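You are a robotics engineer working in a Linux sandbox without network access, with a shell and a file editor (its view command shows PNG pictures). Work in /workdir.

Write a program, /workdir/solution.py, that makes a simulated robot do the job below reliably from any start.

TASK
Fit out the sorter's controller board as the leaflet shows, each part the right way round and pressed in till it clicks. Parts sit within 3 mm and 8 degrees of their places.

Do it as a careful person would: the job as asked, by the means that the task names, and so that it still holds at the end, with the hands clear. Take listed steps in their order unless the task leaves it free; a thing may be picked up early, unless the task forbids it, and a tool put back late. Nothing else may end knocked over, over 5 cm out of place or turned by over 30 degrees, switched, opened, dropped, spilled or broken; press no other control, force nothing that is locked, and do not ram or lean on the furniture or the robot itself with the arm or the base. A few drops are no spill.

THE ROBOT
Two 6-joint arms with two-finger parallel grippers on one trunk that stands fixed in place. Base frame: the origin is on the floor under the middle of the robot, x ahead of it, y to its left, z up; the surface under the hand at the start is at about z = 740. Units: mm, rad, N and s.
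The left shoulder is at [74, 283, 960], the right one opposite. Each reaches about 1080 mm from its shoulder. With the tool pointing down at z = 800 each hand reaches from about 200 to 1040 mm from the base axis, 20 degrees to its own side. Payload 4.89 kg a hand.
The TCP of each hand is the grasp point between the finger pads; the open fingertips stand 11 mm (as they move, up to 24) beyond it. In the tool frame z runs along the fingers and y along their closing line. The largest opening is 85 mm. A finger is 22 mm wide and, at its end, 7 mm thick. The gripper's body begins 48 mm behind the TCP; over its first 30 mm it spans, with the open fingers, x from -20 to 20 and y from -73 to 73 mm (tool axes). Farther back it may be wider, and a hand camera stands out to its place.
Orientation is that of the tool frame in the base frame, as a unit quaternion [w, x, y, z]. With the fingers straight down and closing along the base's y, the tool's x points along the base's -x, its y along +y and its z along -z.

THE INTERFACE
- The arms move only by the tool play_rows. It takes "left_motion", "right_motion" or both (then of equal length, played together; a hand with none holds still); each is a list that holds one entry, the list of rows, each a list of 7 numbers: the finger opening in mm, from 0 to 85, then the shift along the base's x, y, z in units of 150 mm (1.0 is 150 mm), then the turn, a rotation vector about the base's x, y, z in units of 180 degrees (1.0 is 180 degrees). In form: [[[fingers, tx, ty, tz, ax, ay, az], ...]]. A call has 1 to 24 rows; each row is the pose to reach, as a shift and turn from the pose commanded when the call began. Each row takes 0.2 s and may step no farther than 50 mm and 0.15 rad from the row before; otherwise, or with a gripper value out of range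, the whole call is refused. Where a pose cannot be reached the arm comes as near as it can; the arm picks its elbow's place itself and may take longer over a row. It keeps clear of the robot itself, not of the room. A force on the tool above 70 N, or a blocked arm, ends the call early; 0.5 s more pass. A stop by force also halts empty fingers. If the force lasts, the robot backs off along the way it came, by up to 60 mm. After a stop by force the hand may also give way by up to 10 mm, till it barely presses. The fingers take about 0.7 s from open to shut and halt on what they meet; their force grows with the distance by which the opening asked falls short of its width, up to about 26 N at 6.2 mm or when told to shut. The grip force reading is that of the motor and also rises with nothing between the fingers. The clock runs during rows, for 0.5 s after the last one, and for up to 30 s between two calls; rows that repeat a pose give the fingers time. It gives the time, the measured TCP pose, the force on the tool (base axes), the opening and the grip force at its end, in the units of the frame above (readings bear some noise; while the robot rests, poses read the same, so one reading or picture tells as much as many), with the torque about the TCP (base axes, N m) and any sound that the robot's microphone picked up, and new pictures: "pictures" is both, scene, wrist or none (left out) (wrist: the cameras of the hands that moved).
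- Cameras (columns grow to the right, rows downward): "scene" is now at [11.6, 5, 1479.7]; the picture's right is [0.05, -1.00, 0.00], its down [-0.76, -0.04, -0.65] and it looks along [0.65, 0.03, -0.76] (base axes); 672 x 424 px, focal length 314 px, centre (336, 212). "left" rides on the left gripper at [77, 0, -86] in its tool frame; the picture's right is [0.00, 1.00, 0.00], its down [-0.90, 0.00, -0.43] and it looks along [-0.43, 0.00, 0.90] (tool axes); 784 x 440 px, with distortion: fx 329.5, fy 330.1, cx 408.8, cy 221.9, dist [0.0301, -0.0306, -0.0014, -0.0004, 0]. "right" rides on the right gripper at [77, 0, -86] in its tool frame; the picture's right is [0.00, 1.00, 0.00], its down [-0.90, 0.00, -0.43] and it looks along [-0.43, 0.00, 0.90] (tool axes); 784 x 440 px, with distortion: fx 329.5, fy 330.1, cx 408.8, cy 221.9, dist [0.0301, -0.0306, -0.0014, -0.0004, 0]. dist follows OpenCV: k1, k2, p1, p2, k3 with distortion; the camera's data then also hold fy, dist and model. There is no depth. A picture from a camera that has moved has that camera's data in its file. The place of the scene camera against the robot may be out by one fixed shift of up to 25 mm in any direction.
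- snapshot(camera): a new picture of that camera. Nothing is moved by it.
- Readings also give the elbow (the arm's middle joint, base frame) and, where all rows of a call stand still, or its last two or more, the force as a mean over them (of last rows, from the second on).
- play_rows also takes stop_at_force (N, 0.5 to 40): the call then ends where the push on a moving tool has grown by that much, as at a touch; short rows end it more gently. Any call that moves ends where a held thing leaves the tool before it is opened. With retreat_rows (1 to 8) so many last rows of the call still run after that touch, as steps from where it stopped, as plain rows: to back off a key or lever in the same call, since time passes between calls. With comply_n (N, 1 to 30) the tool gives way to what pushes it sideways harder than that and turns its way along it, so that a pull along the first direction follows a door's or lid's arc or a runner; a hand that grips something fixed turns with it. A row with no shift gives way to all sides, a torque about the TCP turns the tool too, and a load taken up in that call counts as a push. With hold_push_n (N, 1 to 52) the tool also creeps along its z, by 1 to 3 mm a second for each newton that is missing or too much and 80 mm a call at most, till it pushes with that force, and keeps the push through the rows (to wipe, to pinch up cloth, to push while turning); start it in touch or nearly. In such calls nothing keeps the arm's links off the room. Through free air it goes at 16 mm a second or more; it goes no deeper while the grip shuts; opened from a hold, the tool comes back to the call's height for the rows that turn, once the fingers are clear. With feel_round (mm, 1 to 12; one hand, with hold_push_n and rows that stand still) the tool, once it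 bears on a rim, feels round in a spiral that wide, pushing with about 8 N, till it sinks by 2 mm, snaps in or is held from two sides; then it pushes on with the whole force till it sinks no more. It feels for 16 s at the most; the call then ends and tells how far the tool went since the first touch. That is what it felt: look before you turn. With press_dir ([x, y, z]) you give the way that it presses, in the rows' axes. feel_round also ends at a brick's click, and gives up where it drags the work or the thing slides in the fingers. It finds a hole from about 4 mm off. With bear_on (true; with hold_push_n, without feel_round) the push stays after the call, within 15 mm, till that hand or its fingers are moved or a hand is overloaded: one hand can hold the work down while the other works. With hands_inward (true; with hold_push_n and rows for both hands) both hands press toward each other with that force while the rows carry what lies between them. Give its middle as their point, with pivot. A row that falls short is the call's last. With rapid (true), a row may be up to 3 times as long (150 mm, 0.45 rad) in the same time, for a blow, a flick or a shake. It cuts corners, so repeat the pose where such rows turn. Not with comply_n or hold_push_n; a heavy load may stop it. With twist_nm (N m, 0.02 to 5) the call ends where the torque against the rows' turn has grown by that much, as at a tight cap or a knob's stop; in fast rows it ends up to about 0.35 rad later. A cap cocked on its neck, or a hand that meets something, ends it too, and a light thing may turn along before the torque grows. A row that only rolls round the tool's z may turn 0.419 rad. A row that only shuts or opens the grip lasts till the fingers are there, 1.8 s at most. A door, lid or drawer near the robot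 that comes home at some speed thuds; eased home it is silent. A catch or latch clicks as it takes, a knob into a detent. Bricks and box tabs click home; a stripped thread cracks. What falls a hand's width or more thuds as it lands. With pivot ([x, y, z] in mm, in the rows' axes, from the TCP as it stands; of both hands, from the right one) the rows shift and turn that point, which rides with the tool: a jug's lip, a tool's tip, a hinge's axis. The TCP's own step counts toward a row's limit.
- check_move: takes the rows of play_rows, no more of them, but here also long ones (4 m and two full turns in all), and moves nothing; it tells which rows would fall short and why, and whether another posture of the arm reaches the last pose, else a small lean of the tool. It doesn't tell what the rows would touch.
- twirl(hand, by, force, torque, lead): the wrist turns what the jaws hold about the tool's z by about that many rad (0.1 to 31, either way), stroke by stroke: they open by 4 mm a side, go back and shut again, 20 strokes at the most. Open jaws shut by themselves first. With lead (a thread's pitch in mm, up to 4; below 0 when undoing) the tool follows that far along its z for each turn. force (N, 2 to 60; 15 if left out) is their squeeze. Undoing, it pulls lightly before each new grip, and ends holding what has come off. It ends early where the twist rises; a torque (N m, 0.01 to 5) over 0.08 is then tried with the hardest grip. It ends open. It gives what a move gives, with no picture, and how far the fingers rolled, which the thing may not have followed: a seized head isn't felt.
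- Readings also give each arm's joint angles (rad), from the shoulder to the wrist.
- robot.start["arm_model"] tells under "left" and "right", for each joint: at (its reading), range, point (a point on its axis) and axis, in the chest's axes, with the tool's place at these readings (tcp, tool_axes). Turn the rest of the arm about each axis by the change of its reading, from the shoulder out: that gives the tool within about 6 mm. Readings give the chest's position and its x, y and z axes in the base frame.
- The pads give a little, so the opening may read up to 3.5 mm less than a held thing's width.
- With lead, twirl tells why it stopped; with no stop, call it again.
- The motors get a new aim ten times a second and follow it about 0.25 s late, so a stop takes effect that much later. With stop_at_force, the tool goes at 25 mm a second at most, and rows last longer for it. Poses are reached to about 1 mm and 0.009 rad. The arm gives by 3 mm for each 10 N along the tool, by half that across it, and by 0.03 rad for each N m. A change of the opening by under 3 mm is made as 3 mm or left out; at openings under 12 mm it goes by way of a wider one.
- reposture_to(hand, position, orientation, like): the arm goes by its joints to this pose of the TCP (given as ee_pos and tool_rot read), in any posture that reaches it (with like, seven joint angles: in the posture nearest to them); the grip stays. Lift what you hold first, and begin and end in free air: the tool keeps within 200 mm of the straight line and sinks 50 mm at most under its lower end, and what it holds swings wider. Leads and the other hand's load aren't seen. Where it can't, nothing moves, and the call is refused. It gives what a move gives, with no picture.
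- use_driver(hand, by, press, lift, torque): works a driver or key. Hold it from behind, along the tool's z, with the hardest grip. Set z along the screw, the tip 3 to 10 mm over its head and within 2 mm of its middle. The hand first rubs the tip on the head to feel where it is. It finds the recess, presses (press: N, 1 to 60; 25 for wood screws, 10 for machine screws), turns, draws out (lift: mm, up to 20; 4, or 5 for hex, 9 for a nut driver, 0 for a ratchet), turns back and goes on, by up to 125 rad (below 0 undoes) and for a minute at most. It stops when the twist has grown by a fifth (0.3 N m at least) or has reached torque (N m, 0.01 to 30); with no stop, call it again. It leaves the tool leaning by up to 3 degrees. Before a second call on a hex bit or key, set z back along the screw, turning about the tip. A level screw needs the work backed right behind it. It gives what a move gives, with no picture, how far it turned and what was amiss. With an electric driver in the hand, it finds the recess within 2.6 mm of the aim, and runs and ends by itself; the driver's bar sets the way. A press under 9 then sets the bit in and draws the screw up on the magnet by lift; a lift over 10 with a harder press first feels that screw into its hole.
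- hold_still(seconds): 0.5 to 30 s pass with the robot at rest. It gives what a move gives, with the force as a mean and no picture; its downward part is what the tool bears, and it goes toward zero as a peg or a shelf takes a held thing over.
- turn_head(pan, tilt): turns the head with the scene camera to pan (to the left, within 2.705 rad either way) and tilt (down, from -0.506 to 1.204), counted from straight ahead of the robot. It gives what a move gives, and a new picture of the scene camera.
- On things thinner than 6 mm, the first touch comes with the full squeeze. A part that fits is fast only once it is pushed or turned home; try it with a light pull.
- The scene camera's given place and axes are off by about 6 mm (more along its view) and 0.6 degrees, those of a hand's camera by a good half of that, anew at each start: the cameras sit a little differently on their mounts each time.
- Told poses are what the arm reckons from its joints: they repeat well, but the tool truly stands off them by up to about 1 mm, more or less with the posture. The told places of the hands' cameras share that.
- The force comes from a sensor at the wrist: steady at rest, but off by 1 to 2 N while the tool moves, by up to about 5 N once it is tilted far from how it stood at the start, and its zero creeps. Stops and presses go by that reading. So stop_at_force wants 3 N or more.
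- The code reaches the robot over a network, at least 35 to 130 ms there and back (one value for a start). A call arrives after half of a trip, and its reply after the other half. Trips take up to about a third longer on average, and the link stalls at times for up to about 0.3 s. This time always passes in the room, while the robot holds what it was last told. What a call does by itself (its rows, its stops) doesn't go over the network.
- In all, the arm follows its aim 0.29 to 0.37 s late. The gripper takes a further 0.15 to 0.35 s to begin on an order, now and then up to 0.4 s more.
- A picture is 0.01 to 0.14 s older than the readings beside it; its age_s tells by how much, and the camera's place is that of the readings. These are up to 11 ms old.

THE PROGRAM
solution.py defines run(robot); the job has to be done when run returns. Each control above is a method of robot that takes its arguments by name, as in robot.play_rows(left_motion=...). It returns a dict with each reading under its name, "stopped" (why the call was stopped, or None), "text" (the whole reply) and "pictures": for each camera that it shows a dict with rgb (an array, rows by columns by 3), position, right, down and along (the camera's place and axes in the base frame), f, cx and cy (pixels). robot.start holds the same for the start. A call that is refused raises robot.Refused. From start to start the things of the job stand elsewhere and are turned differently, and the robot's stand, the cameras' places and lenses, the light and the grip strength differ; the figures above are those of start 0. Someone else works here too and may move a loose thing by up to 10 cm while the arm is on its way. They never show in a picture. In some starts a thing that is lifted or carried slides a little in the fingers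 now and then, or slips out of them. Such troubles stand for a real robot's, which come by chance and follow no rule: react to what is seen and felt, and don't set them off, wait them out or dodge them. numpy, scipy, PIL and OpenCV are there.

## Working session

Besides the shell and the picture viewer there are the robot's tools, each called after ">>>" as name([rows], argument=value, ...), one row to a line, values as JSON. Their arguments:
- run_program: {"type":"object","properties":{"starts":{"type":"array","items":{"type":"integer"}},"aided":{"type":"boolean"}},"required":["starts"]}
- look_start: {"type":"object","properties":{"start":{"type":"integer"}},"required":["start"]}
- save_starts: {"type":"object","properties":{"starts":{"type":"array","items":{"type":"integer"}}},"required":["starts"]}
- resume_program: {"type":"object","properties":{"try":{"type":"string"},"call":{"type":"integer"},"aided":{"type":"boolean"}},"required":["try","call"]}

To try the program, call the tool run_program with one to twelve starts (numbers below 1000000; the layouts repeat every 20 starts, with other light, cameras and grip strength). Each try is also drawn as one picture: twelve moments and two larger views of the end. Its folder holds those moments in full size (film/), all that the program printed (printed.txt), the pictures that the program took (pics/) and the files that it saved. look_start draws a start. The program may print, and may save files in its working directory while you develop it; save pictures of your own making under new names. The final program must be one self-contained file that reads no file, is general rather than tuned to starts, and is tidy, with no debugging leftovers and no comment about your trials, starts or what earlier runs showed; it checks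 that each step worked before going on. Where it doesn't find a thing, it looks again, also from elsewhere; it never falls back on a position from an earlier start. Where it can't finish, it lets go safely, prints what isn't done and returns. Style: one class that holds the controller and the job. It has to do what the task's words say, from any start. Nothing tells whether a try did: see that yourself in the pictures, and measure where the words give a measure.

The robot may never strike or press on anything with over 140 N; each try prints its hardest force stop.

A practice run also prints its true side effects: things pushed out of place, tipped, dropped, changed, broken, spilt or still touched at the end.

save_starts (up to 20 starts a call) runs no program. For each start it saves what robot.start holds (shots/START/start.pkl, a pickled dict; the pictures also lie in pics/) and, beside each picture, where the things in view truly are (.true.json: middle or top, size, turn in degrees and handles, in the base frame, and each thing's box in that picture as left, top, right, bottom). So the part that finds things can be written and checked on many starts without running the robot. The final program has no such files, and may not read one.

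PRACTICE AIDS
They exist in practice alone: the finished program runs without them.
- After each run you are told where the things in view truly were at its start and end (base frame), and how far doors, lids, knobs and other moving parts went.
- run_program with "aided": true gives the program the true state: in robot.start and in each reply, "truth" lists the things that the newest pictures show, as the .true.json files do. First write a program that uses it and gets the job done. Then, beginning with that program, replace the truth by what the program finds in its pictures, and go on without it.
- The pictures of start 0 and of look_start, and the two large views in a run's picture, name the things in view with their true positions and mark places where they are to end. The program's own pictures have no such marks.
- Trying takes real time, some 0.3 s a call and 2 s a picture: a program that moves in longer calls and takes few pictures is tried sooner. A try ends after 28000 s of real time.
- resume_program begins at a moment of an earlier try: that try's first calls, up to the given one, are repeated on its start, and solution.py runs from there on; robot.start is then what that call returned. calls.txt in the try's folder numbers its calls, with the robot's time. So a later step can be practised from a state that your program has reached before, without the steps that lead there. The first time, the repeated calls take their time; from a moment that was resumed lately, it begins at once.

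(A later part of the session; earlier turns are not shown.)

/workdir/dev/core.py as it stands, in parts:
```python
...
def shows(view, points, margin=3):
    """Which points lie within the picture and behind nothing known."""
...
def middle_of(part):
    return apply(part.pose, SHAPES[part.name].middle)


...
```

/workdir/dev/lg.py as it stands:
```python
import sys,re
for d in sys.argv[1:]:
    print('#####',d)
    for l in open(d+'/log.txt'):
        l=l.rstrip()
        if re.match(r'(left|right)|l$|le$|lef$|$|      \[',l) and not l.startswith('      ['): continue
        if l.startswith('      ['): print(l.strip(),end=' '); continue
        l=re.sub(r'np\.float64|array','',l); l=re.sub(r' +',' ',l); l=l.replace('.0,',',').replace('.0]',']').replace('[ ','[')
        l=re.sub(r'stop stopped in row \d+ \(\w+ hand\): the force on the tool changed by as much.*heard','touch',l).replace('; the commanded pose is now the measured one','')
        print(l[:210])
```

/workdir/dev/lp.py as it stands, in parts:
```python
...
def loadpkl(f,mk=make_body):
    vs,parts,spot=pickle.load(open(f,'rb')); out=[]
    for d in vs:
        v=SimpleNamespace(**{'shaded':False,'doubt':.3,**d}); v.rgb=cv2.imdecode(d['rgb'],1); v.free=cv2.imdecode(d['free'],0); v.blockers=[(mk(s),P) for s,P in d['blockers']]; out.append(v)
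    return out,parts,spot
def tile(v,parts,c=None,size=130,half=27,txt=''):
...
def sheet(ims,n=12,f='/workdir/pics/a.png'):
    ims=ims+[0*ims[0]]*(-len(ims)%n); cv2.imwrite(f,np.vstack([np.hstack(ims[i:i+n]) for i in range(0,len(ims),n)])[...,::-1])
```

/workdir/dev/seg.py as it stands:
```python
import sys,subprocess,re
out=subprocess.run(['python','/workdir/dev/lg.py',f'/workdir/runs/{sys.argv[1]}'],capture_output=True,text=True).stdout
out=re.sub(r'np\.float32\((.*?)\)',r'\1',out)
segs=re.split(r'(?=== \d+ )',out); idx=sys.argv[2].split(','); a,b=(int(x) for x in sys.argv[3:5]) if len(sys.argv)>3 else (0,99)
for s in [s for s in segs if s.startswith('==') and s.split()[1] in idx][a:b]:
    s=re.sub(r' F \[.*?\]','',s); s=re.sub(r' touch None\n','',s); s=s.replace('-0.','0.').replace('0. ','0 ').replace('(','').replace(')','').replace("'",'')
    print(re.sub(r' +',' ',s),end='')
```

>>> run_program(starts=[123,125,127,128,129,130,131,133,134,136,138,139], aided=true)

```text
start 123: the program ran to its end; ended at 2155 s after 736 calls; force stops 0; side effects: none; picture: runs/015_start123/film.png
truly, at the start (base frame, mm): blue relay middle [730.0, 280.0, 758.0], turned -151.0 degrees; orange relay middle [509.0, 399.0, 758.0], turned -174.0 degrees; blue relay middle [489.0, -122.0, 758.0], turned -52.0 degrees; orange relay middle [719.0, 215.0, 758.0], turned 139.0 degrees; yellow fuse middle [556.0, 443.0, 750.0], turned 73.0 degrees; red fuse middle [716.0, -189.0, 750.0], turned -118.0 degrees; purple fuse middle [530.0, -75.0, 762.0], turned -90.0 degrees; red driver board middle [751.0, 463.0, 751.0], turned -179.0 degrees; red driver board middle [654.0, -188.0, 758.0], turned 179.0 degrees; processor board middle [605.0, -90.0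, 760.0], turned -90.0 degrees; display board middle [605.0, 315.0, 759.0], turned -90.0 degrees; short terminal plug middle [682.0, 388.0, 754.0], turned -90.0 degrees; long terminal plug middle [752.0, 42.0, 754.0], turned -101.0 degrees; short terminal plug middle [698.0, -242.0, 750.0], turned 113.0 degrees; medium terminal plug middle [562.0, 295.0, 754.0], turned -140.0 degrees; black buzzer middle [707.0, -77.0, 758.0], turned -143.0 degrees
truly, at the end (base frame, mm): blue relay middle [648.0, 214.0, 778.0], turned -90.0 degrees; orange relay middle [648.0, 88.0, 778.0], turned -90.0 degrees; blue relay middle [648.0, 130.0, 778.0], turned -91.0 degrees; orange relay middle [648.0, 172.0, 778.0], turned -90.0 degrees; yellow fuse middle [656.0, 0.0, 774.0], turned -90.0 degrees; red fuse middle [624.0, 0.0, 774.0], turned 90.0 degrees; purple fuse middle [592.0, 1.0, 774.0], turned -90.0 degrees; red driver board middle [598.0, 38.0, 776.0], turned -90.0 degrees; red driver board middle [598.0, 80.0, 776.0], turned -90.0 degrees; processor board middle [598.0, 201.0, 772.0], turned -90.0 degrees; display board middle [598.0, 132.0, 772.0], turned -90.0 degrees; short terminal plug middle [546.0, 124.0, 774.0], turned -90.0 degrees; long terminal plug middle [546.0, 170.0, 774.0], turned -90.0 degrees; medium terminal plug middle [546.0, 81.0, 774.0], turned -90.0 degrees; black buzzer middle [648.0, 44.0, 773.0], turned 122.0 degrees; white knob middle [546.0, 18.0, 779.0], turned -129.0 degrees
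Setback: dropped on purpose.
Setback: dropped on purpose.
Setback: the orange relay has moved.
Setback: dropped on purpose.
Setback: dropped on purpose.
Setback: dropped on purpose.
Setback: dropped on purpose.
Setback: dropped on purpose.
Setback: the buzzer does not sit in its socket.
Setback: no buzzer was found.
Setback: no buzzer was found.
Not fitted: buzzer

start 125: the program ran to its end; ended at 1913 s after 696 calls; force stops 0; side effects: none; picture: runs/015_start125/film.png
truly, at the start (base frame, mm): blue relay middle [566.0, 240.0, 758.0], turned 153.0 degrees; orange relay middle [694.0, 348.0, 758.0], turned -17.0 degrees; blue relay middle [643.0, -238.0, 758.0], turned 57.0 degrees; orange relay middle [713.0, 88.0, 758.0], turned 89.0 degrees; yellow fuse middle [606.0, 248.0, 750.0], turned 50.0 degrees; red fuse middle [544.0, -390.0, 745.0], turned 36.0 degrees; purple fuse middle [619.0, -193.0, 763.0], turned 37.0 degrees; red driver board middle [700.0, 220.0, 758.0], turned 95.0 degrees; red driver board middle [698.0, -270.0, 758.0], turned -96.0 degrees; processor board middle [570.0, -166.0, 757.0], turned 90.0 degrees; display board middle [593.0, 178.0, 757.0], turned -12.0 degrees; short terminal plug middle [507.0, 319.0, 754.0], turned -61.0 degrees; long terminal plug middle [741.0, -200.0, 754.0], turned -33.0 degrees; short terminal plug middle [740.0, -326.0, 754.0], turned -164.0 degrees; medium terminal plug middle [530.0, 195.0, 762.0], turned 0.0 degrees; black buzzer middle [708.0, -181.0, 757.0], turned -89.0 degrees
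truly, at the end (base frame, mm): blue relay middle [648.0, 114.0, 778.0], turned -90.0 degrees; orange relay middle [648.0, 72.0, 778.0], turned -91.0 degrees; blue relay middle [648.0, 30.0, 778.0], turned -90.0 degrees; orange relay middle [648.0, -12.0, 778.0], turned -90.0 degrees; yellow fuse middle [656.0, -100.0, 774.0], turned -90.0 degrees; red fuse middle [624.0, -100.0, 774.0], turned 90.0 degrees; purple fuse middle [592.0, -100.0, 774.0], turned 90.0 degrees; red driver board middle [598.0, -20.0, 776.0], turned -90.0 degrees; red driver board middle [598.0, -62.0, 776.0], turned -90.0 degrees; processor board middle [598.0, 100.0, 772.0], turned -90.0 degrees; display board middle [598.0, 32.0, 772.0], turned -90.0 degrees; short terminal plug middle [546.0, 24.0, 775.0], turned -90.0 degrees; long terminal plug middle [546.0, 70.0, 774.0], turned -90.0 degrees; short terminal plug middle [546.0, 114.0, 774.0], turned -90.0 degrees; medium terminal plug middle [546.0, -20.0, 774.0], turned -90.0 degrees; black buzzer middle [648.0, -56.0, 773.0], turned -107.0 degrees
Setback: dropped on purpose.
Setback: dropped on purpose.
Setback: dropped on purpose.
Setback: dropped on purpose.
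Setback: the fingers did not get the red fuse as planned.
Setback: dropped on purpose.
Setback: the buzzer does not sit in its socket.
Setback: a place to look at is out of reach.
Setback: no buzzer was found.
Setback: a place to look at is out of reach.
Setback: a place to look at is out of reach.
Setback: no buzzer was found.
Not fitted: buzzer

start 127: the program ran to its end; ended at 2647 s after 885 calls; force stops 0; side effects: none; picture: runs/015_start127/film.png
truly, at the start (base frame, mm): blue relay middle [581.0, 234.0, 758.0], turned -106.0 degrees; orange relay middle [642.0, 343.0, 750.0], turned 30.0 degrees; blue relay middle [808.0, -364.0, 758.0], turned -164.0 degrees; orange relay middle [766.0, 98.0, 758.0], turned -178.0 degrees; yellow fuse middle [607.0, 283.0, 750.0], turned -5.0 degrees; red fuse middle [518.0, -365.0, 747.0], turned 16.0 degrees; purple fuse middle [596.0, -204.0, 750.0], turned -174.0 degrees; red driver board middle [673.0, 217.0, 758.0], turned -38.0 degrees; red driver board middle [756.0, -356.0, 758.0], turned -3.0 degrees; processor board middle [655.0, -240.0, 760.0], turned -90.0 degrees; display board middle [655.0, 165.0, 759.0], turned -90.0 degrees; short terminal plug middle [780.0, 141.0, 754.0], turned -9.0 degrees; long terminal plug middle [769.0, -91.0, 754.0], turned -61.0 degrees; short terminal plug middle [797.0, -144.0, 754.0], turned 160.0 degrees; medium terminal plug middle [580.0, 145.0, 762.0], turned 0.0 degrees; black buzzer middle [730.0, -225.0, 761.0], turned -90.0 degrees
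truly, at the end (base frame, mm): blue relay middle [698.0, 64.0, 778.0], turned -90.0 degrees; orange relay middle [698.0, 22.0, 778.0], turned -90.0 degrees; blue relay middle [698.0, -20.0, 778.0], turned -90.0 degrees; orange relay middle [698.0, -62.0, 778.0], turned -90.0 degrees; red fuse middle [639.0, -43.0, 767.0], turned 136.0 degrees; red driver board middle [648.0, -112.0, 776.0], turned -90.0 degrees; red driver board middle [648.0, -70.0, 776.0], turned -90.0 degrees; processor board middle [648.0, 50.0, 772.0], turned -90.0 degrees; display board middle [648.0, -18.0, 772.0], turned -90.0 degrees; short terminal plug middle [596.0, -26.0, 774.0], turned -90.0 degrees; long terminal plug middle [596.0, 20.0, 775.0], turned -90.0 degrees; short terminal plug middle [596.0, 64.0, 774.0], turned -90.0 degrees; medium terminal plug middle [596.0, -70.0, 774.0], turned -90.0 degrees; black buzzer middle [698.0, -106.0, 773.0], turned -180.0 degrees; white knob middle [596.0, -132.0, 779.0], turned -35.0 degrees; green lead middle [531.0, -498.0, 743.0]
Setback: dropped on purpose.
Setback: dropped on purpose.
Setback: dropped on purpose.
Setback: dropped on purpose.
Setback: dropped on purpose.
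Setback: dropped on purpose.
Setback: no red fuse was found.
Setback: dropped on purpose.
Setback: dropped on purpose.
Setback: dropped on purpose.
Setback: dropped on purpose.
Setback: dropped on purpose.
Setback: the buzzer does not sit in its socket.
Setback: a hand did not get where it was sent.
Setback: a place to look at is out of reach.
Setback: no buzzer was found.
Setback: the fingers did not get the red fuse as planned.
Setback: the fingers have no room at the red fuse.
Setback: no red fuse was found.
Setback: no buzzer was found.
Not fitted: red fuse, buzzer

start 128: the program ran to its end; ended at 3822 s after 1270 calls; force stops 0; side effects: none; picture: runs/015_start128/film.png
truly, at the start (base frame, mm): blue relay middle [832.0, 218.0, 754.0], turned -45.0 degrees; orange relay middle [592.0, 271.0, 752.0], turned 68.0 degrees; blue relay middle [651.0, -444.0, 754.0], turned -66.0 degrees; orange relay middle [702.0, 84.0, 758.0], turned -9.0 degrees; yellow fuse middle [529.0, 210.0, 750.0], turned -21.0 degrees; red fuse middle [796.0, -205.0, 750.0], turned 23.0 degrees; purple fuse middle [699.0, -264.0, 750.0], turned -131.0 degrees; red driver board middle [653.0, 301.0, 750.0], turned -161.0 degrees; red driver board middle [765.0, -469.0, 753.0], turned -116.0 degrees; processor board middle [655.0, -289.0, 760.0], turned -90.0 degrees; display board middle [655.0, 115.0, 759.0], turned -90.0 degrees; short terminal plug middle [609.0, 178.0, 754.0], turned 125.0 degrees; long terminal plug middle [706.0, -484.0, 749.0], turned -150.0 degrees; short terminal plug middle [512.0, -417.0, 748.0], turned 130.0 degrees; medium terminal plug middle [580.0, 95.0, 762.0], turned 0.0 degrees; black buzzer middle [755.0, -131.0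, 758.0], turned -1.0 degrees
truly, at the end (base frame, mm): blue relay middle [700.0, -70.0, 778.0], turned -89.0 degrees; orange relay middle [699.0, -28.0, 778.0], turned -89.0 degrees; blue relay middle [699.0, 14.0, 778.0], turned -90.0 degrees; orange relay middle [701.0, -112.0, 778.0], turned -89.0 degrees; red driver board middle [651.0, -120.0, 776.0], turned -89.0 degrees; red driver board middle [651.0, -162.0, 776.0], turned -89.0 degrees; processor board middle [649.0, 0.0, 773.0], turned -89.0 degrees; display board middle [650.0, -68.0, 772.0], turned -89.0 degrees; short terminal plug middle [598.0, -77.0, 774.0], turned -89.0 degrees; long terminal plug middle [597.0, -31.0, 775.0], turned -89.0 degrees; short terminal plug middle [597.0, 13.0, 774.0], turned -89.0 degrees; medium terminal plug middle [599.0, -121.0, 774.0], turned -89.0 degrees; white knob middle [599.0, -183.0, 779.0], turned -93.0 degrees; green lead middle [531.0, -548.0, 743.0]; black lead middle [607.0, -548.0, 743.0]; green plug middle [513.0, -653.0, 746.0], turned -180.0 degrees
Setback: dropped on purpose.
Setback: dropped on purpose.
Setback: dropped on purpose.
Setback: dropped on purpose.
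Setback: dropped on purpose.
Setback: dropped on purpose.
Setback: dropped on purpose.
Setback: the processor does not sit in its socket.
Setback: the driver does not sit in its socket.
Setback: the driver does not sit in its socket.
Setback: the yellow fuse does not sit in its socket.
Setback: the red fuse does not sit in its socket.
Setback: the processor does not sit in its socket.
Setback: the fingers did not get the driver as planned.
Setback: the fingers did not get the driver as planned.
Setback: no driver was found.
Setback: no driver was found.
Setback: dropped on purpose.
Setback: dropped on purpose.
Setback: dropped on purpose.
Setback: dropped on purpose.
Setback: the buzzer does not sit in its socket.
Setback: no buzzer was found.
Setback: no driver was found.
Setback: no driver was found.
Setback: no buzzer was found.
Not fitted: driver, driver, buzzer

start 129: the program ran to its end; ended at 2283 s after 799 calls; force stops 0; side effects: none; picture: runs/015_start129/film.png
truly, at the start (base frame, mm): blue relay middle [624.0, 276.0, 758.0], turned -10.0 degrees; orange relay middle [721.0, 175.0, 764.0], turned 92.0 degrees; blue relay middle [571.0, -326.0, 760.0], turned -168.0 degrees; orange relay middle [730.0, 146.0, 766.0], turned -88.0 degrees; yellow fuse middle [548.0, 150.0, 750.0], turned -91.0 degrees; red fuse middle [529.0, -344.0, 750.0], turned -130.0 degrees; purple fuse middle [620.0, -214.0, 750.0], turned -84.0 degrees; red driver board middle [725.0, 310.0, 754.0], turned 169.0 degrees; red driver board middle [774.0, -349.0, 758.0], turned -146.0 degrees; processor board middle [655.0, -239.0, 760.0], turned -90.0 degrees; display board middle [655.0, 165.0, 759.0], turned -90.0 degrees; short terminal plug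 middle [589.0, 343.0, 746.0], turned -82.0 degrees; long terminal plug middle [769.0, -136.0, 754.0], turned 142.0 degrees; short terminal plug middle [784.0, -269.0, 754.0], turned -11.0 degrees; medium terminal plug middle [581.0, 122.0, 754.0], turned 7.0 degrees; black buzzer middle [712.0, -246.0, 758.0], turned 140.0 degrees
truly, at the end (base frame, mm): blue relay middle [698.0, 63.0, 778.0], turned -90.0 degrees; orange relay middle [698.0, -63.0, 778.0], turned -90.0 degrees; blue relay middle [698.0, -21.0, 778.0], turned -91.0 degrees; orange relay middle [698.0, 21.0, 778.0], turned -90.0 degrees; red driver board middle [648.0, -113.0, 776.0], turned -90.0 degrees; red driver board middle [648.0, -71.0, 776.0], turned -90.0 degrees; processor board middle [648.0, 49.0, 772.0], turned -90.0 degrees; display board middle [648.0, -19.0, 772.0], turned -90.0 degrees; short terminal plug middle [596.0, 63.0, 774.0], turned -90.0 degrees; long terminal plug middle [596.0, 19.0, 774.0], turned -90.0 degrees; short terminal plug middle [596.0, -27.0, 774.0], turned -90.0 degrees; medium terminal plug middle [596.0, -71.0, 774.0], turned -90.0 degrees; white knob middle [596.0, -133.0, 779.0], turned -127.0 degrees; green lead middle [531.0, -498.0, 743.0]; black lead middle [607.0, -498.0, 743.0]; green plug middle [513.0, -603.0, 746.0], turned -180.0 degrees
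Setback: dropped on purpose.
Setback: dropped on purpose.
Setback: dropped on purpose.
Setback: dropped on purpose.
Setback: dropped on purpose.
Setback: the fingers did not get the yellow fuse as planned.
Setback: dropped on purpose.
Setback: dropped on purpose.
Setback: dropped on purpose.
Setback: dropped on purpose.
Setback: the buzzer slipped out of the fingers.
Setback: dropped on purpose.
Setback: the buzzer does not sit in its socket.
Setback: no buzzer was found.
Setback: no buzzer was found.
Not fitted: buzzer

start 130: the program ran to its end; ended at 2095 s after 717 calls; force stops 0; side effects: none; picture: runs/015_start130/film.png
truly, at the start (base frame, mm): blue relay middle [646.0, 353.0, 758.0], turned 151.0 degrees; orange relay middle [491.0, 323.0, 758.0], turned -9.0 degrees; blue relay middle [523.0, -385.0, 750.0], turned -100.0 degrees; orange relay middle [722.0, 130.0, 758.0], turned 2.0 degrees; yellow fuse middle [548.0, 420.0, 742.0], turned -120.0 degrees; red fuse middle [727.0, -78.0, 750.0], turned -171.0 degrees; purple fuse middle [708.0, -190.0, 750.0], turned -119.0 degrees; red driver board middle [601.0, 367.0, 750.0], turned 115.0 degrees; red driver board middle [745.0, -217.0, 758.0], turned 180.0 degrees; processor board middle [605.0, -190.0, 760.0], turned -90.0 degrees; display board middle [640.0, 205.0, 757.0], turned -136.0 degrees; short terminal plug middle [551.0, 341.0, 754.0], turned 74.0 degrees; long terminal plug middle [679.0, -381.0, 748.0], turned -166.0 degrees; short terminal plug middle [764.0, -313.0, 754.0], turned -147.0 degrees; medium terminal plug middle [548.0, 219.0, 754.0], turned -46.0 degrees; black buzzer middle [659.0, -189.0, 758.0], turned 14.0 degrees
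truly, at the end (base frame, mm): blue relay middle [648.0, 114.0, 778.0], turned -90.0 degrees; orange relay middle [648.0, -12.0, 778.0], turned -90.0 degrees; blue relay middle [648.0, 30.0, 778.0], turned -90.0 degrees; orange relay middle [648.0, 72.0, 778.0], turned -90.0 degrees; yellow fuse middle [656.0, -99.0, 774.0], turned -90.0 degrees; red fuse middle [624.0, -100.0, 774.0], turned 90.0 degrees; purple fuse middle [592.0, -100.0, 774.0], turned -90.0 degrees; red driver board middle [598.0, -20.0, 776.0], turned -90.0 degrees; red driver board middle [598.0, -62.0, 776.0], turned -90.0 degrees; processor board middle [598.0, 100.0, 773.0], turned -90.0 degrees; display board middle [598.0, 32.0, 771.0], turned -90.0 degrees; short terminal plug middle [546.0, 114.0, 774.0], turned -90.0 degrees; long terminal plug middle [546.0, 70.0, 774.0], turned -90.0 degrees; short terminal plug middle [546.0, 24.0, 774.0], turned -90.0 degrees; medium terminal plug middle [546.0, -20.0, 774.0], turned -90.0 degrees; black buzzer middle [648.0, -56.0, 773.0], turned 18.0 degrees
Setback: dropped on purpose.
Setback: dropped on purpose.
Setback: dropped on purpose.
Setback: the blue relay lies badly in the fingers.
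Setback: dropped on purpose.
Setback: dropped on purpose.
Setback: dropped on purpose.
Setback: dropped on purpose.
Setback: dropped on purpose.
Setback: dropped on purpose.
Setback: the buzzer does not sit in its socket.
Setback: a place to look at is out of reach.
Setback: a place to look at is out of reach.
Setback: a place to look at is out of reach.
Setback: a place to look at is out of reach.
Setback: no buzzer was found.
Setback: a place to look at is out of reach.
Setback: a place to look at is out of reach.
Setback: a place to look at is out of reach.
Setback: no buzzer was found.
Not fitted: buzzer

start 131: the program ran to its end; ended at 2862 s after 1031 calls; force stops 0; side effects: none; picture: runs/015_start131/film.png
truly, at the start (base frame, mm): blue relay middle [771.0, 360.0, 754.0], turned 61.0 degrees; orange relay middle [742.0, 136.0, 758.0], turned -106.0 degrees; blue relay middle [657.0, -355.0, 750.0], turned 52.0 degrees; orange relay middle [680.0, 195.0, 766.0], turned -90.0 degrees; yellow fuse middle [724.0, 293.0, 750.0], turned -144.0 degrees; red fuse middle [502.0, -222.0, 750.0], turned -154.0 degrees; purple fuse middle [646.0, -143.0, 750.0], turned -169.0 degrees; red driver board middle [651.0, 269.0, 758.0], turned 126.0 degrees; red driver board middle [697.0, -354.0, 750.0], turned -104.0 degrees; processor board middle [605.0, -190.0, 760.0], turned -90.0 degrees; display board middle [587.0, 198.0, 757.0], turned -131.0 degrees; short terminal plug middle [546.0, 356.0, 752.0], turned 180.0 degrees; long terminal plug middle [825.0, -225.0, 746.0], turned 7.0 degrees; short terminal plug middle [569.0, -248.0, 754.0], turned -170.0 degrees; medium terminal plug middle [548.0, 169.0, 754.0], turned 92.0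 degrees; black buzzer middle [557.0, -171.0, 758.0], turned 73.0 degrees
truly, at the end (base frame, mm): blue relay middle [648.0, 114.0, 778.0], turned -90.0 degrees; orange relay middle [648.0, -12.0, 778.0], turned -90.0 degrees; blue relay middle [648.0, 30.0, 778.0], turned -90.0 degrees; orange relay middle [648.0, 72.0, 778.0], turned -90.0 degrees; yellow fuse middle [656.0, -100.0, 774.0], turned -90.0 degrees; red fuse middle [568.0, -81.0, 763.0], turned 38.0 degrees; purple fuse middle [592.0, -100.0, 774.0], turned 90.0 degrees; red driver board middle [598.0, -20.0, 776.0], turned -90.0 degrees; red driver board middle [598.0, -62.0, 776.0], turned -90.0 degrees; processor board middle [598.0, 100.0, 772.0], turned -90.0 degrees; display board middle [598.0, 32.0, 771.0], turned -90.0 degrees; short terminal plug middle [546.0, 114.0, 774.0], turned -90.0 degrees; long terminal plug middle [546.0, 70.0, 774.0], turned -90.0 degrees; short terminal plug middle [546.0, 24.0, 774.0], turned -90.0 degrees; medium terminal plug middle [546.0, -20.0, 775.0], turned -90.0 degrees; black buzzer middle [648.0, -56.0, 773.0], turned -16.0 degrees
Setback: dropped on purpose.
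Setback: dropped on purpose.
Setback: dropped on purpose.
Setback: dropped on purpose.
Setback: dropped on purpose.
Setback: the red fuse slipped out of the fingers.
Setback: dropped on purpose.
Setback: the red fuse slipped out of the fingers.
Setback: dropped on purpose.
Setback: dropped on purpose.
Setback: dropped on purpose.
Setback: dropped on purpose.
Setback: dropped on purpose.
Setback: the buzzer does not sit in its socket.
Setback: a place to look at is out of reach.
Setback: a place to look at is out of reach.
Setback: a place to look at is out of reach.
Setback: no buzzer was found.
Setback: a place to look at is out of reach.
Setback: a place to look at is out of reach.
Setback: no buzzer was found.
Not fitted: red fuse, buzzer

start 133: the program ran to its end; ended at 2955 s after 1038 calls; force stops 0; side effects: none; picture: runs/015_start133/film.png
truly, at the start (base frame, mm): blue relay middle [773.0, 338.0, 758.0], turned 60.0 degrees; orange relay middle [618.0, 322.0, 758.0], turned -157.0 degrees; blue relay middle [788.0, -41.0, 758.0], turned -131.0 degrees; orange relay middle [730.0, 245.0, 766.0], turned -90.0 degrees; yellow fuse middle [617.0, 464.0, 742.0], turned 46.0 degrees; red fuse middle [551.0, -321.0, 744.0], turned 92.0 degrees; purple fuse middle [580.0, -125.0, 762.0], turned -90.0 degrees; red driver board middle [773.0, 389.0, 758.0], turned 26.0 degrees; red driver board middle [777.0, -320.0, 750.0], turned 155.0 degrees; processor board middle [655.0, -140.0, 760.0], turned -90.0 degrees; display board middle [655.0, 265.0, 759.0], turned -90.0 degrees; short terminal plug middle [537.0, 372.0, 754.0], turned 51.0 degrees; long terminal plug middle [658.0, -200.0, 754.0], turned -130.0 degrees; short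 terminal plug middle [799.0, 21.0, 754.0], turned -32.0 degrees; medium terminal plug middle [580.0, 245.0, 762.0], turned 0.0 degrees; black buzzer middle [696.0, -117.0, 758.0], turned -157.0 degrees
truly, at the end (base frame, mm): blue relay middle [698.0, 80.0, 778.0], turned -90.0 degrees; orange relay middle [698.0, 38.0, 778.0], turned -90.0 degrees; blue relay middle [698.0, 164.0, 778.0], turned -90.0 degrees; orange relay middle [698.0, 122.0, 778.0], turned -90.0 degrees; yellow fuse middle [627.0, -55.0, 763.0], turned 5.0 degrees; red fuse middle [674.0, -50.0, 774.0], turned -90.0 degrees; purple fuse middle [650.0, -77.0, 757.0], turned -85.0 degrees; red driver board middle [648.0, 30.0, 776.0], turned -90.0 degrees; red driver board middle [648.0, -12.0, 776.0], turned -90.0 degrees; processor board middle [648.0, 150.0, 772.0], turned -90.0 degrees; display board middle [648.0, 82.0, 772.0], turned -90.0 degrees; short terminal plug middle [596.0, 74.0, 774.0], turned -90.0 degrees; long terminal plug middle [596.0, 120.0, 775.0], turned -90.0 degrees; short terminal plug middle [596.0, 164.0, 774.0], turned -90.0 degrees; medium terminal plug middle [596.0, 30.0, 774.0], turned -90.0 degrees; black buzzer middle [698.0, -6.0, 773.0], turned 120.0 degrees
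Setback: dropped on purpose.
Setback: dropped on purpose.
Setback: dropped on purpose.
Setback: dropped on purpose.
Setback: dropped on purpose.
Setback: dropped on purpose.
Setback: dropped on purpose.
Setback: dropped on purpose.
Setback: the buzzer does not sit in its socket.
Setback: no buzzer was found.
Setback: no yellow fuse was found.
Setback: no buzzer was found.
Not fitted: yellow fuse, purple fuse, buzzer

start 134: the program ran to its end; ended at 2949 s after 1050 calls; force stops 0; side effects: none; picture: runs/015_start134/film.png
truly, at the start (base frame, mm): blue relay middle [615.0, 411.0, 750.0], turned 10.0 degrees; orange relay middle [678.0, 372.0, 750.0], turned -148.0 degrees; blue relay middle [881.0, -235.0, 753.0], turned -106.0 degrees; orange relay middle [817.0, 64.0, 758.0], turned 35.0 degrees; yellow fuse middle [839.0, 297.0, 750.0], turned -174.0 degrees; red fuse middle [689.0, -256.0, 750.0], turned 25.0 degrees; purple fuse middle [810.0, -86.0, 750.0], turned -179.0 degrees; red driver board middle [595.0, 332.0, 758.0], turned -28.0 degrees; red driver board middle [824.0, -204.0, 758.0], turned 176.0 degrees; processor board middle [705.0, -190.0, 760.0], turned -90.0 degrees; display board middle [705.0, 215.0, 759.0], turned -90.0 degrees; short terminal plug middle [863.0, 342.0, 754.0], turned 28.0 degrees; long terminal plug middle [771.0, -365.0, 746.0], turned 153.0 degrees; short terminal plug middle [836.0, -308.0, 754.0], turned -64.0 degrees; medium terminal plug middle [633.0, 168.0, 754.0], turned 76.0 degrees; black buzzer middle [803.0, -153.0, 758.0], turned 9.0 degrees
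truly, at the end (base frame, mm): blue relay middle [748.0, 30.0, 778.0], turned -90.0 degrees; orange relay middle [748.0, -12.0, 778.0], turned -90.0 degrees; blue relay middle [748.0, 114.0, 778.0], turned -90.0 degrees; orange relay middle [748.0, 72.0, 778.0], turned -90.0 degrees; red driver board middle [698.0, -62.0, 776.0], turned -90.0 degrees; processor board middle [698.0, 100.0, 772.0], turned -90.0 degrees; display board middle [698.0, 32.0, 772.0], turned -90.0 degrees; short terminal plug middle [646.0, 24.0, 774.0], turned -90.0 degrees; long terminal plug middle [646.0, 70.0, 775.0], turned -90.0 degrees; short terminal plug middle [646.0, 114.0, 774.0], turned -90.0 degrees; medium terminal plug middle [646.0, -20.0, 774.0], turned -90.0 degrees; white knob middle [646.0, -82.0, 779.0], turned -89.0 degrees; green lead middle [581.0, -448.0, 743.0]; green plug middle [563.0, -553.0, 746.0], turned 180.0 degrees; green plug middle [599.0, -553.0, 746.0], turned -180.0 degrees; black lead middle [657.0, -448.0, 743.0]
Setback: dropped on purpose.
Setback: dropped on purpose.
Setback: dropped on purpose.
Setback: dropped on purpose.
Setback: dropped on purpose.
Setback: dropped on purpose.
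Setback: dropped on purpose.
Setback: the fingers have no room at the yellow fuse.
Setback: the fingers have no room at the yellow fuse.
Setback: the fingers have no room at the yellow fuse.
Setback: the fingers have no room at the yellow fuse.
Setback: dropped on purpose.
Setback: dropped on purpose.
Setback: dropped on purpose.
Setback: dropped on purpose.
Setback: the medium plug has moved.
Setback: the medium plug has moved.
Setback: the medium plug has moved.
Setback: dropped on purpose.
Setback: dropped on purpose.
Setback: the buzzer does not sit in its socket.
Setback: no buzzer was found.
Setback: the buzzer has moved.
Setback: something is in the way at the buzzer.
Setback: the fingers did not get the buzzer as planned.
Setback: the buzzer has moved.
Setback: no buzzer was found.
Not fitted: buzzer

start 136: the program ran to its end; ended at 2919 s after 954 calls; force stops 0; side effects: none; picture: runs/015_start136/film.png
truly, at the start (base frame, mm): blue relay middle [752.0, 332.0, 758.0], turned 19.0 degrees; orange relay middle [605.0, 413.0, 753.0], turned -15.0 degrees; blue relay middle [742.0, -21.0, 758.0], turned 67.0 degrees; orange relay middle [652.0, 232.0, 758.0], turned -10.0 degrees; yellow fuse middle [495.0, 250.0, 750.0], turned 169.0 degrees; red fuse middle [406.0, -288.0, 742.0], turned 140.0 degrees; purple fuse middle [530.0, -125.0, 762.0], turned -90.0 degrees; red driver board middle [562.0, 354.0, 758.0], turned 26.0 degrees; red driver board middle [712.0, -227.0, 758.0], turned -22.0 degrees; processor board middle [605.0, -140.0, 760.0], turned -90.0 degrees; display board middle [605.0, 265.0, 759.0], turned -90.0 degrees; short terminal plug middle [597.0, 333.0, 754.0], turned 98.0 degrees; long terminal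 plug middle [726.0, -80.0, 754.0], turned 98.0 degrees; short terminal plug middle [651.0, -189.0, 754.0], turned -1.0 degrees; medium terminal plug middle [530.0, 245.0, 762.0], turned 0.0 degrees; black buzzer middle [558.0, -132.0, 758.0], turned -143.0 degrees
truly, at the end (base frame, mm): blue relay middle [648.0, 164.0, 778.0], turned -90.0 degrees; orange relay middle [648.0, 122.0, 778.0], turned -90.0 degrees; blue relay middle [648.0, 80.0, 778.0], turned -90.0 degrees; orange relay middle [648.0, 38.0, 778.0], turned -90.0 degrees; yellow fuse middle [656.0, -50.0, 774.0], turned -90.0 degrees; red fuse middle [624.0, -50.0, 774.0], turned -90.0 degrees; purple fuse middle [592.0, -50.0, 774.0], turned -90.0 degrees; red driver board middle [598.0, 30.0, 776.0], turned -90.0 degrees; red driver board middle [598.0, -12.0, 776.0], turned -90.0 degrees; processor board middle [598.0, 150.0, 773.0], turned -90.0 degrees; display board middle [598.0, 82.0, 771.0], turned -90.0 degrees; short terminal plug middle [546.0, 74.0, 774.0], turned -90.0 degrees; long terminal plug middle [546.0, 115.0, 781.0], turned -90.0 degrees; short terminal plug middle [546.0, 164.0, 775.0], turned -90.0 degrees; medium terminal plug middle [546.0, 30.0, 774.0], turned -90.0 degrees; black buzzer middle [648.0, -6.0, 773.0], turned 57.0 degrees
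Setback: dropped on purpose.
Setback: dropped on purpose.
Setback: dropped on purpose.
Setback: the blue relay has moved.
Setback: dropped on purpose.
Setback: dropped on purpose.
Setback: the fingers did not get the yellow fuse as planned.
Setback: dropped on purpose.
Setback: dropped on purpose.
Setback: dropped on purpose.
Setback: dropped on purpose.
Setback: no long plug was found.
Setback: the fingers did not get the short plug as planned.
Setback: dropped on purpose.
Setback: something is in the way at the short plug.
Setback: dropped on purpose.
Setback: dropped on purpose.
Setback: the buzzer does not sit in its socket.
Setback: no buzzer was found.
Setback: no long plug was found.
Setback: no buzzer was found.
Not fitted: long plug, buzzer

start 138: the program ran to its end; ended at 3361 s after 1132 calls; force stops 0; side effects: none; picture: runs/015_start138/film.png
truly, at the start (base frame, mm): blue relay middle [785.0, 330.0, 758.0], turned 81.0 degrees; orange relay middle [796.0, 175.0, 758.0], turned 66.0 degrees; blue relay middle [534.0, -139.0, 758.0], turned 84.0 degrees; orange relay middle [771.0, 121.0, 758.0], turned -28.0 degrees; yellow fuse middle [695.0, 315.0, 750.0], turned 100.0 degrees; red fuse middle [537.0, -85.0, 750.0], turned 120.0 degrees; purple fuse middle [613.0, -135.0, 750.0], turned 156.0 degrees; red driver board middle [766.0, 376.0, 758.0], turned 61.0 degrees; red driver board middle [709.0, -291.0, 752.0], turned 0.0 degrees; processor board middle [655.0, -140.0, 760.0], turned -90.0 degrees; display board middle [655.0, 265.0, 759.0], turned -90.0 degrees; short terminal plug middle [558.0, 408.0, 749.0], turned 166.0 degrees; long terminal plug middle [729.0, -339.0, 748.0], turned 36.0 degrees;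 short terminal plug middle [772.0, -184.0, 754.0], turned -91.0 degrees; medium terminal plug middle [580.0, 245.0, 762.0], turned 0.0 degrees; black buzzer middle [739.0, -105.0, 758.0], turned 178.0 degrees
truly, at the end (base frame, mm): blue relay middle [698.0, 80.0, 778.0], turned -90.0 degrees; orange relay middle [698.0, 122.0, 778.0], turned -90.0 degrees; blue relay middle [698.0, 164.0, 778.0], turned -90.0 degrees; orange relay middle [698.0, 38.0, 778.0], turned -90.0 degrees; red fuse middle [674.0, -50.0, 774.0], turned -90.0 degrees; purple fuse middle [642.0, -50.0, 774.0], turned -90.0 degrees; red driver board middle [648.0, 30.0, 776.0], turned -90.0 degrees; red driver board middle [648.0, -12.0, 776.0], turned -90.0 degrees; processor board middle [648.0, 151.0, 772.0], turned -90.0 degrees; display board middle [648.0, 82.0, 771.0], turned -90.0 degrees; short terminal plug middle [596.0, 164.0, 774.0], turned -90.0 degrees; long terminal plug middle [596.0, 120.0, 775.0], turned -90.0 degrees; short terminal plug middle [596.0, 74.0, 775.0], turned -90.0 degrees; medium terminal plug middle [596.0, 30.0, 775.0], turned -90.0 degrees; black buzzer middle [698.0, -6.0, 773.0], turned 19.0 degrees; white knob middle [934.0, -201.0, 748.0], turned -77.0 degrees
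Setback: dropped on purpose.
Setback: dropped on purpose.
Setback: dropped on purpose.
Setback: the blue relay slipped out of the fingers.
Setback: dropped on purpose.
Setback: dropped on purpose.
Setback: the fingers did not get the purple fuse as planned.
Setback: the fingers did not get the purple fuse as planned.
Setback: the fingers did not get the purple fuse as planned.
Setback: the fingers did not get the purple fuse as planned.
Setback: the fingers did not get the purple fuse as planned.
Setback: the fingers did not get the purple fuse as planned.
Setback: the fingers did not get the purple fuse as planned.
Setback: the fingers did not get the purple fuse as planned.
Setback: something is in the way at the purple fuse.
Setback: dropped on purpose.
Setback: the purple fuse slipped out of the fingers.
Setback: dropped on purpose.
Setback: dropped on purpose.
Setback: the long plug slipped out of the fingers.
Setback: the long plug slipped out of the fingers.
Setback: the long plug has moved.
Setback: the long plug slipped out of the fingers.
Setback: dropped on purpose.
Setback: a place to look at is out of reach.
Setback: a place to look at is out of reach.
Setback: a place to look at is out of reach.
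Setback: the knob has moved.
Setback: the knob has moved.
Setback: a place to look at is out of reach.
Setback: the knob has moved.
Setback: a place to look at is out of reach.
Setback: a place to look at is out of reach.
Setback: a place to look at is out of reach.
Setback: the knob has moved.
Setback: a place to look at is out of reach.
Setback: a place to look at is out of reach.
Setback: a place to look at is out of reach.
Setback: a place to look at is out of reach.
Setback: the knob has moved.
Setback: the fingers did not get the knob as planned.
Setback: a place to look at is out of reach.
Setback: the knob has moved.
Setback: the knob has moved.
Setback: the buzzer does not sit in its socket.
Setback: no buzzer was found.
Setback: a place to look at is out of reach.
Setback: a place to look at is out of reach.
Setback: a place to look at is out of reach.
Setback: no knob was found.
Setback: no buzzer was found.
Not fitted: knob, buzzer

start 139: the program ran to its end; ended at 2779 s after 961 calls; force stops 0; side effects: none; picture: runs/015_start139/film.png
truly, at the start (base frame, mm): blue relay middle [491.0, 236.0, 758.0], turned 162.0 degrees; orange relay middle [612.0, 357.0, 756.0], turned 134.0 degrees; blue relay middle [485.0, -212.0, 758.0], turned -109.0 degrees; orange relay middle [723.0, 119.0, 758.0], turned -64.0 degrees; yellow fuse middle [731.0, 187.0, 750.0], turned 174.0 degrees; red fuse middle [590.0, -398.0, 742.0], turned -152.0 degrees; purple fuse middle [551.0, -171.0, 750.0], turned -86.0 degrees; red driver board middle [550.0, 322.0, 758.0], turned 0.0 degrees; red driver board middle [751.0, -345.0, 750.0], turned 172.0 degrees; processor board middle [605.0, -190.0, 760.0], turned -90.0 degrees; display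 board middle [605.0, 215.0, 759.0], turned -90.0 degrees; short terminal plug middle [700.0, 294.0, 756.0], turned -3.0 degrees; long terminal plug middle [644.0, -228.0, 754.0], turned 96.0 degrees; short terminal plug middle [712.0, -219.0, 754.0], turned -4.0 degrees; medium terminal plug middle [565.0, 221.0, 754.0], turned 71.0 degrees; black buzzer middle [703.0, -152.0, 758.0], turned 135.0 degrees
truly, at the end (base frame, mm): blue relay middle [648.0, 114.0, 778.0], turned -90.0 degrees; orange relay middle [648.0, -11.0, 779.0], turned -91.0 degrees; blue relay middle [648.0, 30.0, 778.0], turned -90.0 degrees; orange relay middle [648.0, 72.0, 778.0], turned -90.0 degrees; yellow fuse middle [656.0, -99.0, 774.0], turned 90.0 degrees; red fuse middle [624.0, -99.0, 774.0], turned -90.0 degrees; purple fuse middle [592.0, -100.0, 774.0], turned -90.0 degrees; red driver board middle [598.0, -20.0, 776.0], turned -90.0 degrees; red driver board middle [749.0, -346.0, 750.0], turned 169.0 degrees; processor board middle [598.0, 101.0, 773.0], turned -90.0 degrees; display board middle [598.0, 32.0, 772.0], turned -90.0 degrees; short terminal plug middle [546.0, 24.0, 774.0], turned -90.0 degrees; long terminal plug middle [546.0, 70.0, 775.0], turned -90.0 degrees; short terminal plug middle [546.0, 114.0, 774.0], turned -91.0 degrees; medium terminal plug middle [546.0, -20.0, 775.0], turned -90.0 degrees; black buzzer middle [648.0, -56.0, 773.0], turned 164.0 degrees
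Setback: the display slipped out of the fingers.
Setback: dropped on purpose.
Setback: no driver was found.
Setback: dropped on purpose.
Setback: dropped on purpose.
Setback: dropped on purpose.
Setback: something is in the way at the yellow fuse.
Setback: the fingers did not get the yellow fuse as planned.
Setback: the red fuse lies badly in the fingers.
Setback: dropped on purpose.
Setback: dropped on purpose.
Setback: the long plug lies badly in the fingers.
Setback: dropped on purpose.
Setback: dropped on purpose.
Setback: the buzzer has moved.
Setback: the buzzer does not sit in its socket.
Setback: a place to look at is out of reach.
Setback: no buzzer was found.
Setback: no driver was found.
Setback: a place to look at is out of reach.
Setback: the buzzer has moved.
Setback: a place to look at is out of reach.
Setback: no buzzer was found.
Not fitted: driver, buzzer
```

```bash
cd /workdir; grep -h BUG runs/015_*/log.txt | head; python - <<'E'
import glob,re,collections
for f in sorted(glob.glob('runs/015_*/log.txt')):
    t=open(f).read(); s={}
    for seg in re.split(r'(?m)^== ',t)[1:]:
        m=re.search(r'seated (\d\.\d+)',seg)
        if m: s.setdefault(int(seg.split()[0]),[]).append(m[1][2:])
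    print(f[14:17],'sat',' '.join('/'.join(s.get(i,['--'])) for i in range(17)))
    for r in re.findall(r'review (\[.*\])',t):
        d=dict(eval(re.sub(r'np\.float\d+','',r))); print('    rev',' '.join('%02d'%round(100*d[i]) if i in d else '--' for i in range(17)))
E
```

```text
123 sat 82 77 72 58 89 91 90 93 92 69 57 41 60 40 39 67 43
    rev 87 72 60 62 85 91 83 91 81 71 62 45 48 45 49 80 00
125 sat 80 75 66 71 86 86 88 91 90 79 75 59 62 42 45 54 36
    rev 86 69 55 62 82 90 80 90 81 68 56 47 46 46 50 79 00
127 sat 82 83 67 51 89 90 93 91 91 -- 58 49 59 51 47 51 26
    rev 86 70 60 65 81 91 82 92 80 -- 64 48 50 49 47 79 00
128 sat 79 82/38/38 52 68 86 92 91 90 87/87 00/74 64 53 62 49 51 60 32
    rev 42 20 28 28 42 46 43 47 24 20 -- -- -- -- -- -- --
    rev 42 24 -- -- 41 47 43 73 -- -- -- -- -- -- -- -- --
    rev 50 32 -- -- 44 49 44 76 -- -- -- -- -- -- -- -- --
    rev 89 66 -- -- 77 91 80 90 81 -- -- -- -- -- -- -- --
    rev 89 67 -- -- 82 90 79 89 77 66 -- -- -- -- -- -- --
    rev 87 68 -- -- 82 92 81 88 77 66 60 45 46 46 45 77 00
129 sat 62 81 65 69 85 79 88 91 88 76 67 44 60 55 52 58 00
    rev 86 70 59 61 81 90 80 91 80 68 57 49 50 46 45 79 00
130 sat 82 79 59 53 91 93 89 94 91 71 70 43 52 49 47 69 26
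    rev 87 71 63 65 80 88 77 92 81 70 64 46 48 49 47 77 00
131 sat 76 81 62 66 83 91 86 94 84 -- 64 46 56 47 42 63 35
    rev 87 71 62 64 82 91 78 93 81 -- 66 46 47 48 48 79 00
133 sat 85 83 62 71 91 91 92 94 -- 80 -- 50 65 48 53 55 50
    rev 87 74 60 67 83 90 81 93 -- 71 -- 46 47 50 46 79 00
134 sat 77 83 69 72 86 94 95 92 88 73 78 49 60 50 53 71 00
    rev 89 67 58 61 85 91 84 91 -- 71 54 51 49 43 41 75 00
136 sat 80 84 53 69 86 93 88 90 94 69 60 54 -- 53 54 61 51
    rev 88 75 62 58 84 93 81 94 83 71 71 46 -- 47 49 79 00
138 sat 82 84 70 74 90 93 68 92 93 69 69 44 56 57 53 -- 51
    rev 88 75 61 67 87 95 81 93 83 72 69 49 50 49 46 -- 00
139 sat 86 77 68 -- 83 91 84 78 91 64 57 58 57 40 46 73 31
    rev 87 73 62 -- 81 91 81 75 80 67 67 45 46 46 50 80 00
```

```bash
cd /workdir && python dev/seg.py 015_start139 3 | cut -c1-200 | head -24; python dev/seg.py 015_start127 9 | cut -c1-200 | head -30
```

```text
== 3 driver t=446
 survey [driver, 0.34, [353, 154, 7], driver, 0.28, [-506, 121, 7], driver, 0.28, [-498, 237, 8], driver, 0.27, [-479, 121, 10]]
 near [353. 154. 7.] [yellow fuse, 0.49, [359, 156, 3], knob, 0.33, [401, 112, 3], knob, 0.31, [406, 206, 4]]
[31] survey [driver, 0.32, [352, 154, 7], driver, 0.25, [-491, 127, 8], driver, 0.25, [-499, 241, 6]]
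 near [352. 154. 7.] [yellow fuse, 0.47, [360, 157, 3], knob, 0.3, [406, 207, 3], knob, 0.27, [408, 118, 4]]
[32] near [-491. 127. 8.] [knob, 0.39, [-468, 125, 5], knob, 0.3, [-513, 152, 3], knob, 0.26, [-455, 115, 5]]
[33] near [-499. 241. 6.] [knob, 0.37, [-539, 219, 4]]
[34] !! no driver was found
== 3 driver t=2445
 survey [driver, 0.32, [352, 152, 7], driver, 0.27, [-499, 239, 7], driver, 0.27, [-504, 130, 7]]
 survey [driver, 0.33, [352, 153, 7], driver, 0.29, [-506, 81, 10], driver, 0.26, [-498, 130, 6]]
 near [352. 153. 7.] []
[180] near [-506. 81. 10.] []
[181] !! no driver was found
== 9 red fuse t=930
 near [325. -128. -1.] [red fuse, 0.75, [325, -129, -1]]
[71] up [0.41 0.9 0.15]
 plan shove right hold 0.0 gap 0 tips [0.3 -1.5 -20.6] [0.41 0.9 0.15] False
 pre 0.92 [0 0 0.1]
[72] shove touch [0.4 0.1 6.3] [0.2, 0.4, 0.6]
 shoved [38.8 -3.9 0.5] [38.8 -3.7 0 ] [0.2, 0.8, 0]
== 9 red fuse t=950
 near [360 -132. -2.] [red fuse, 0.69, [334, -133, -5], knob, 0.3, [413, -126, 3]]
[73] up [0.02 1. 0.08]
 plan shove right hold 0.0 gap 0 tips [14.1 -3.6 29. ] [0.02 -1. 0.08] False
 pre 0.83 [0.4 0.2 0.2]
[74] shove touch [0.2 0.7 -1.3] [0.1, 1, 0]
 shoved [-27.6 -20 0.3] [-27.4 -20.2 0 ] [0.1, 0.1, 0.4]
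== 9 red fuse t=975
 near [310 -150 -5.] [red fuse, 0.73, [312, -149, -5]]
[75] up [0.01 1. 0.06]
 plan hand over right hold 2.7 gap 29 tips [0 -1.2 -5.1] [0 -1. 0.06] 4.3, [0., 0., 10.]
 pre 0.89 [0.2 0.1 0.2]
[76] down arrived True short -1.1 room 0.6
 grasp right width 19.1 / 19.0
 held right red fuse q 0.76 moved [0 0.7 0.3 0.3 0 0 ]
[77] take [0 0 9.] [0.7 0.3 0.1]
 grasp left width 6.0 / 6.0
 held left red fuse q 0.67 moved [0.1 0 0.2 0 0 0 ]
[78] DROP at [98. 8. 105.]
 !! dropped on purpose
== 9 red fuse t=1023
 near [98. 8. 4.] [red fuse, 0.27, [72, 2, 31]]
[79] wider [red fuse, 0.27, [72, 2, 31], red fuse, 0.25, [30, 2, 35], red fuse, 0.4, [4, -8, 24], red fuse, 0.27, [72, 2, 31], red fuse, 0.27, [37, 1, 39]]
```

```bash
cd /workdir/dev && export OMP_NUM_THREADS=1 && python seg.py 015_start131 9 | cut -c1-200 | tail -22 | head -12;  python seg.py 015_start133 8,10 | cut -c1-200 | grep -A6 DROP;  python seg.py 015_start136 12 | cut -c1-200 | grep -A6 DROP; ls ../runs/015_start123/*rev.pkl
```

```text
 shoved [9. 0.7 0.3] [9. 0.6 0 ] [0.2, 1.4, 1]
== 9 red fuse t=2622
 near [93. -27. 15.] [red fuse, 0.77, [88, -27, 15]]
[207] up [0.01 1. 0.08]
 plan shove right hold 0.0 gap 0 tips [15. 0.4 -19.5] [0.01 -1. 0.08] False
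 pre 0.83 [0 0.1 0.1]
[208] shove touch [0.3 0.3 0.7] [0.4, 0.8, 1.1]
 shoved [8.5 0.5 0.2] [9. 0.6 0 ] [0.5, 1.2, 0.8]
== 9 red fuse t=2641
 near [93. -27. 15.] [red fuse, 0.78, [88, -27, 15]]
[209] up [0 1. 0.06]
 plan shove right hold 0.0 gap 0 tips [16. 0.1 -21.2] [0 -1. 0.06] False
[55] DROP at [104. 42. 105.]
 !! dropped on purpose
== 8 yellow fuse t=604
 near [104. 42. 4.] []
[56] wider [yellow fuse, 0.26, [6, -5, 40]]
 survey [yellow fuse, 0.63, [56, -27, 16]]
 near [56. -27. 16.] [yellow fuse, 0.8, [56, -26, 15], red fuse, 0.27, [29, 1, 32]]
--
[107] DROP at [112. -4. 92.]
 !! dropped on purpose
== 10 purple fuse t=1284
 near [112. -4. 4.] [yellow fuse, 0.82, [112, -19, 15], purple fuse, 0.56, [136, -4, 9]]
[108] up [0.88 0.47 0.05]
 plan shove right hold 0.0 gap 0 tips [16.4 16.9 -7.9] [0.88 0.47 0.05] False
 pre 0.70 [0.2 0.1 0 ]
[124] DROP at [-60 -49. 99.]
 !! dropped on purpose
== 12 long plug t=1747
 near [-60 -49. 5.] [buzzer, 0.52, [-24, -5, 39], short plug, 0.44, [-59, -49, 35]]
[125] wider []
 survey [long plug, 0.37, [-52, -51, 35], long plug, 0.27, [30, -56, 34]]
 near [-52. -51. 35.] [buzzer, 0.62, [-25, -5, 41], short plug, 0.44, [-59, -49, 36]]
../runs/015_start123/d138_rev.pkl
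```

```bash
cd /workdir/dev && export OMP_NUM_THREADS=1 && cat > v2.py <<'E'
# v2.py size half run:n[:x,y,z] ... -> plain tiles of all views
from lp import *
ims=[]; size,half=int(sys.argv[1]),float(sys.argv[2])
for a in sys.argv[3:]:
    a=a.split(':'); vs,parts,spot=loadpkl(glob.glob(f'../runs/{a[0]}/d{int(a[1]):03d}_*.pkl')[0])
    c=np.array(eval(a[2]),float) if len(a)>2 and a[2] else middle_of(parts[0]) if parts else spot
    vs=[v for v in vs if shows(v,c[None])[0]] or vs
    ims+=([tile(v,parts if len(a)>3 else [],c,size,half,txt=a[0][-3:]+':'+a[1]) for v in vs[:3]]+[np.zeros((size,size,3),np.uint8)]*3)[:3]
sheet(ims,1400//size//3*3)
E
python v2.py 230 35 015_start139:31:352,154,3 015_start127:79:4,-8,20 015_start131:207 015_start133:108:124,-10,12 015_start136:125:-59,-49,33 015_start123:138:66,52,28 015_start134:138:66,52,28 2>&1 | tail -3
```

```text
(no output)
```

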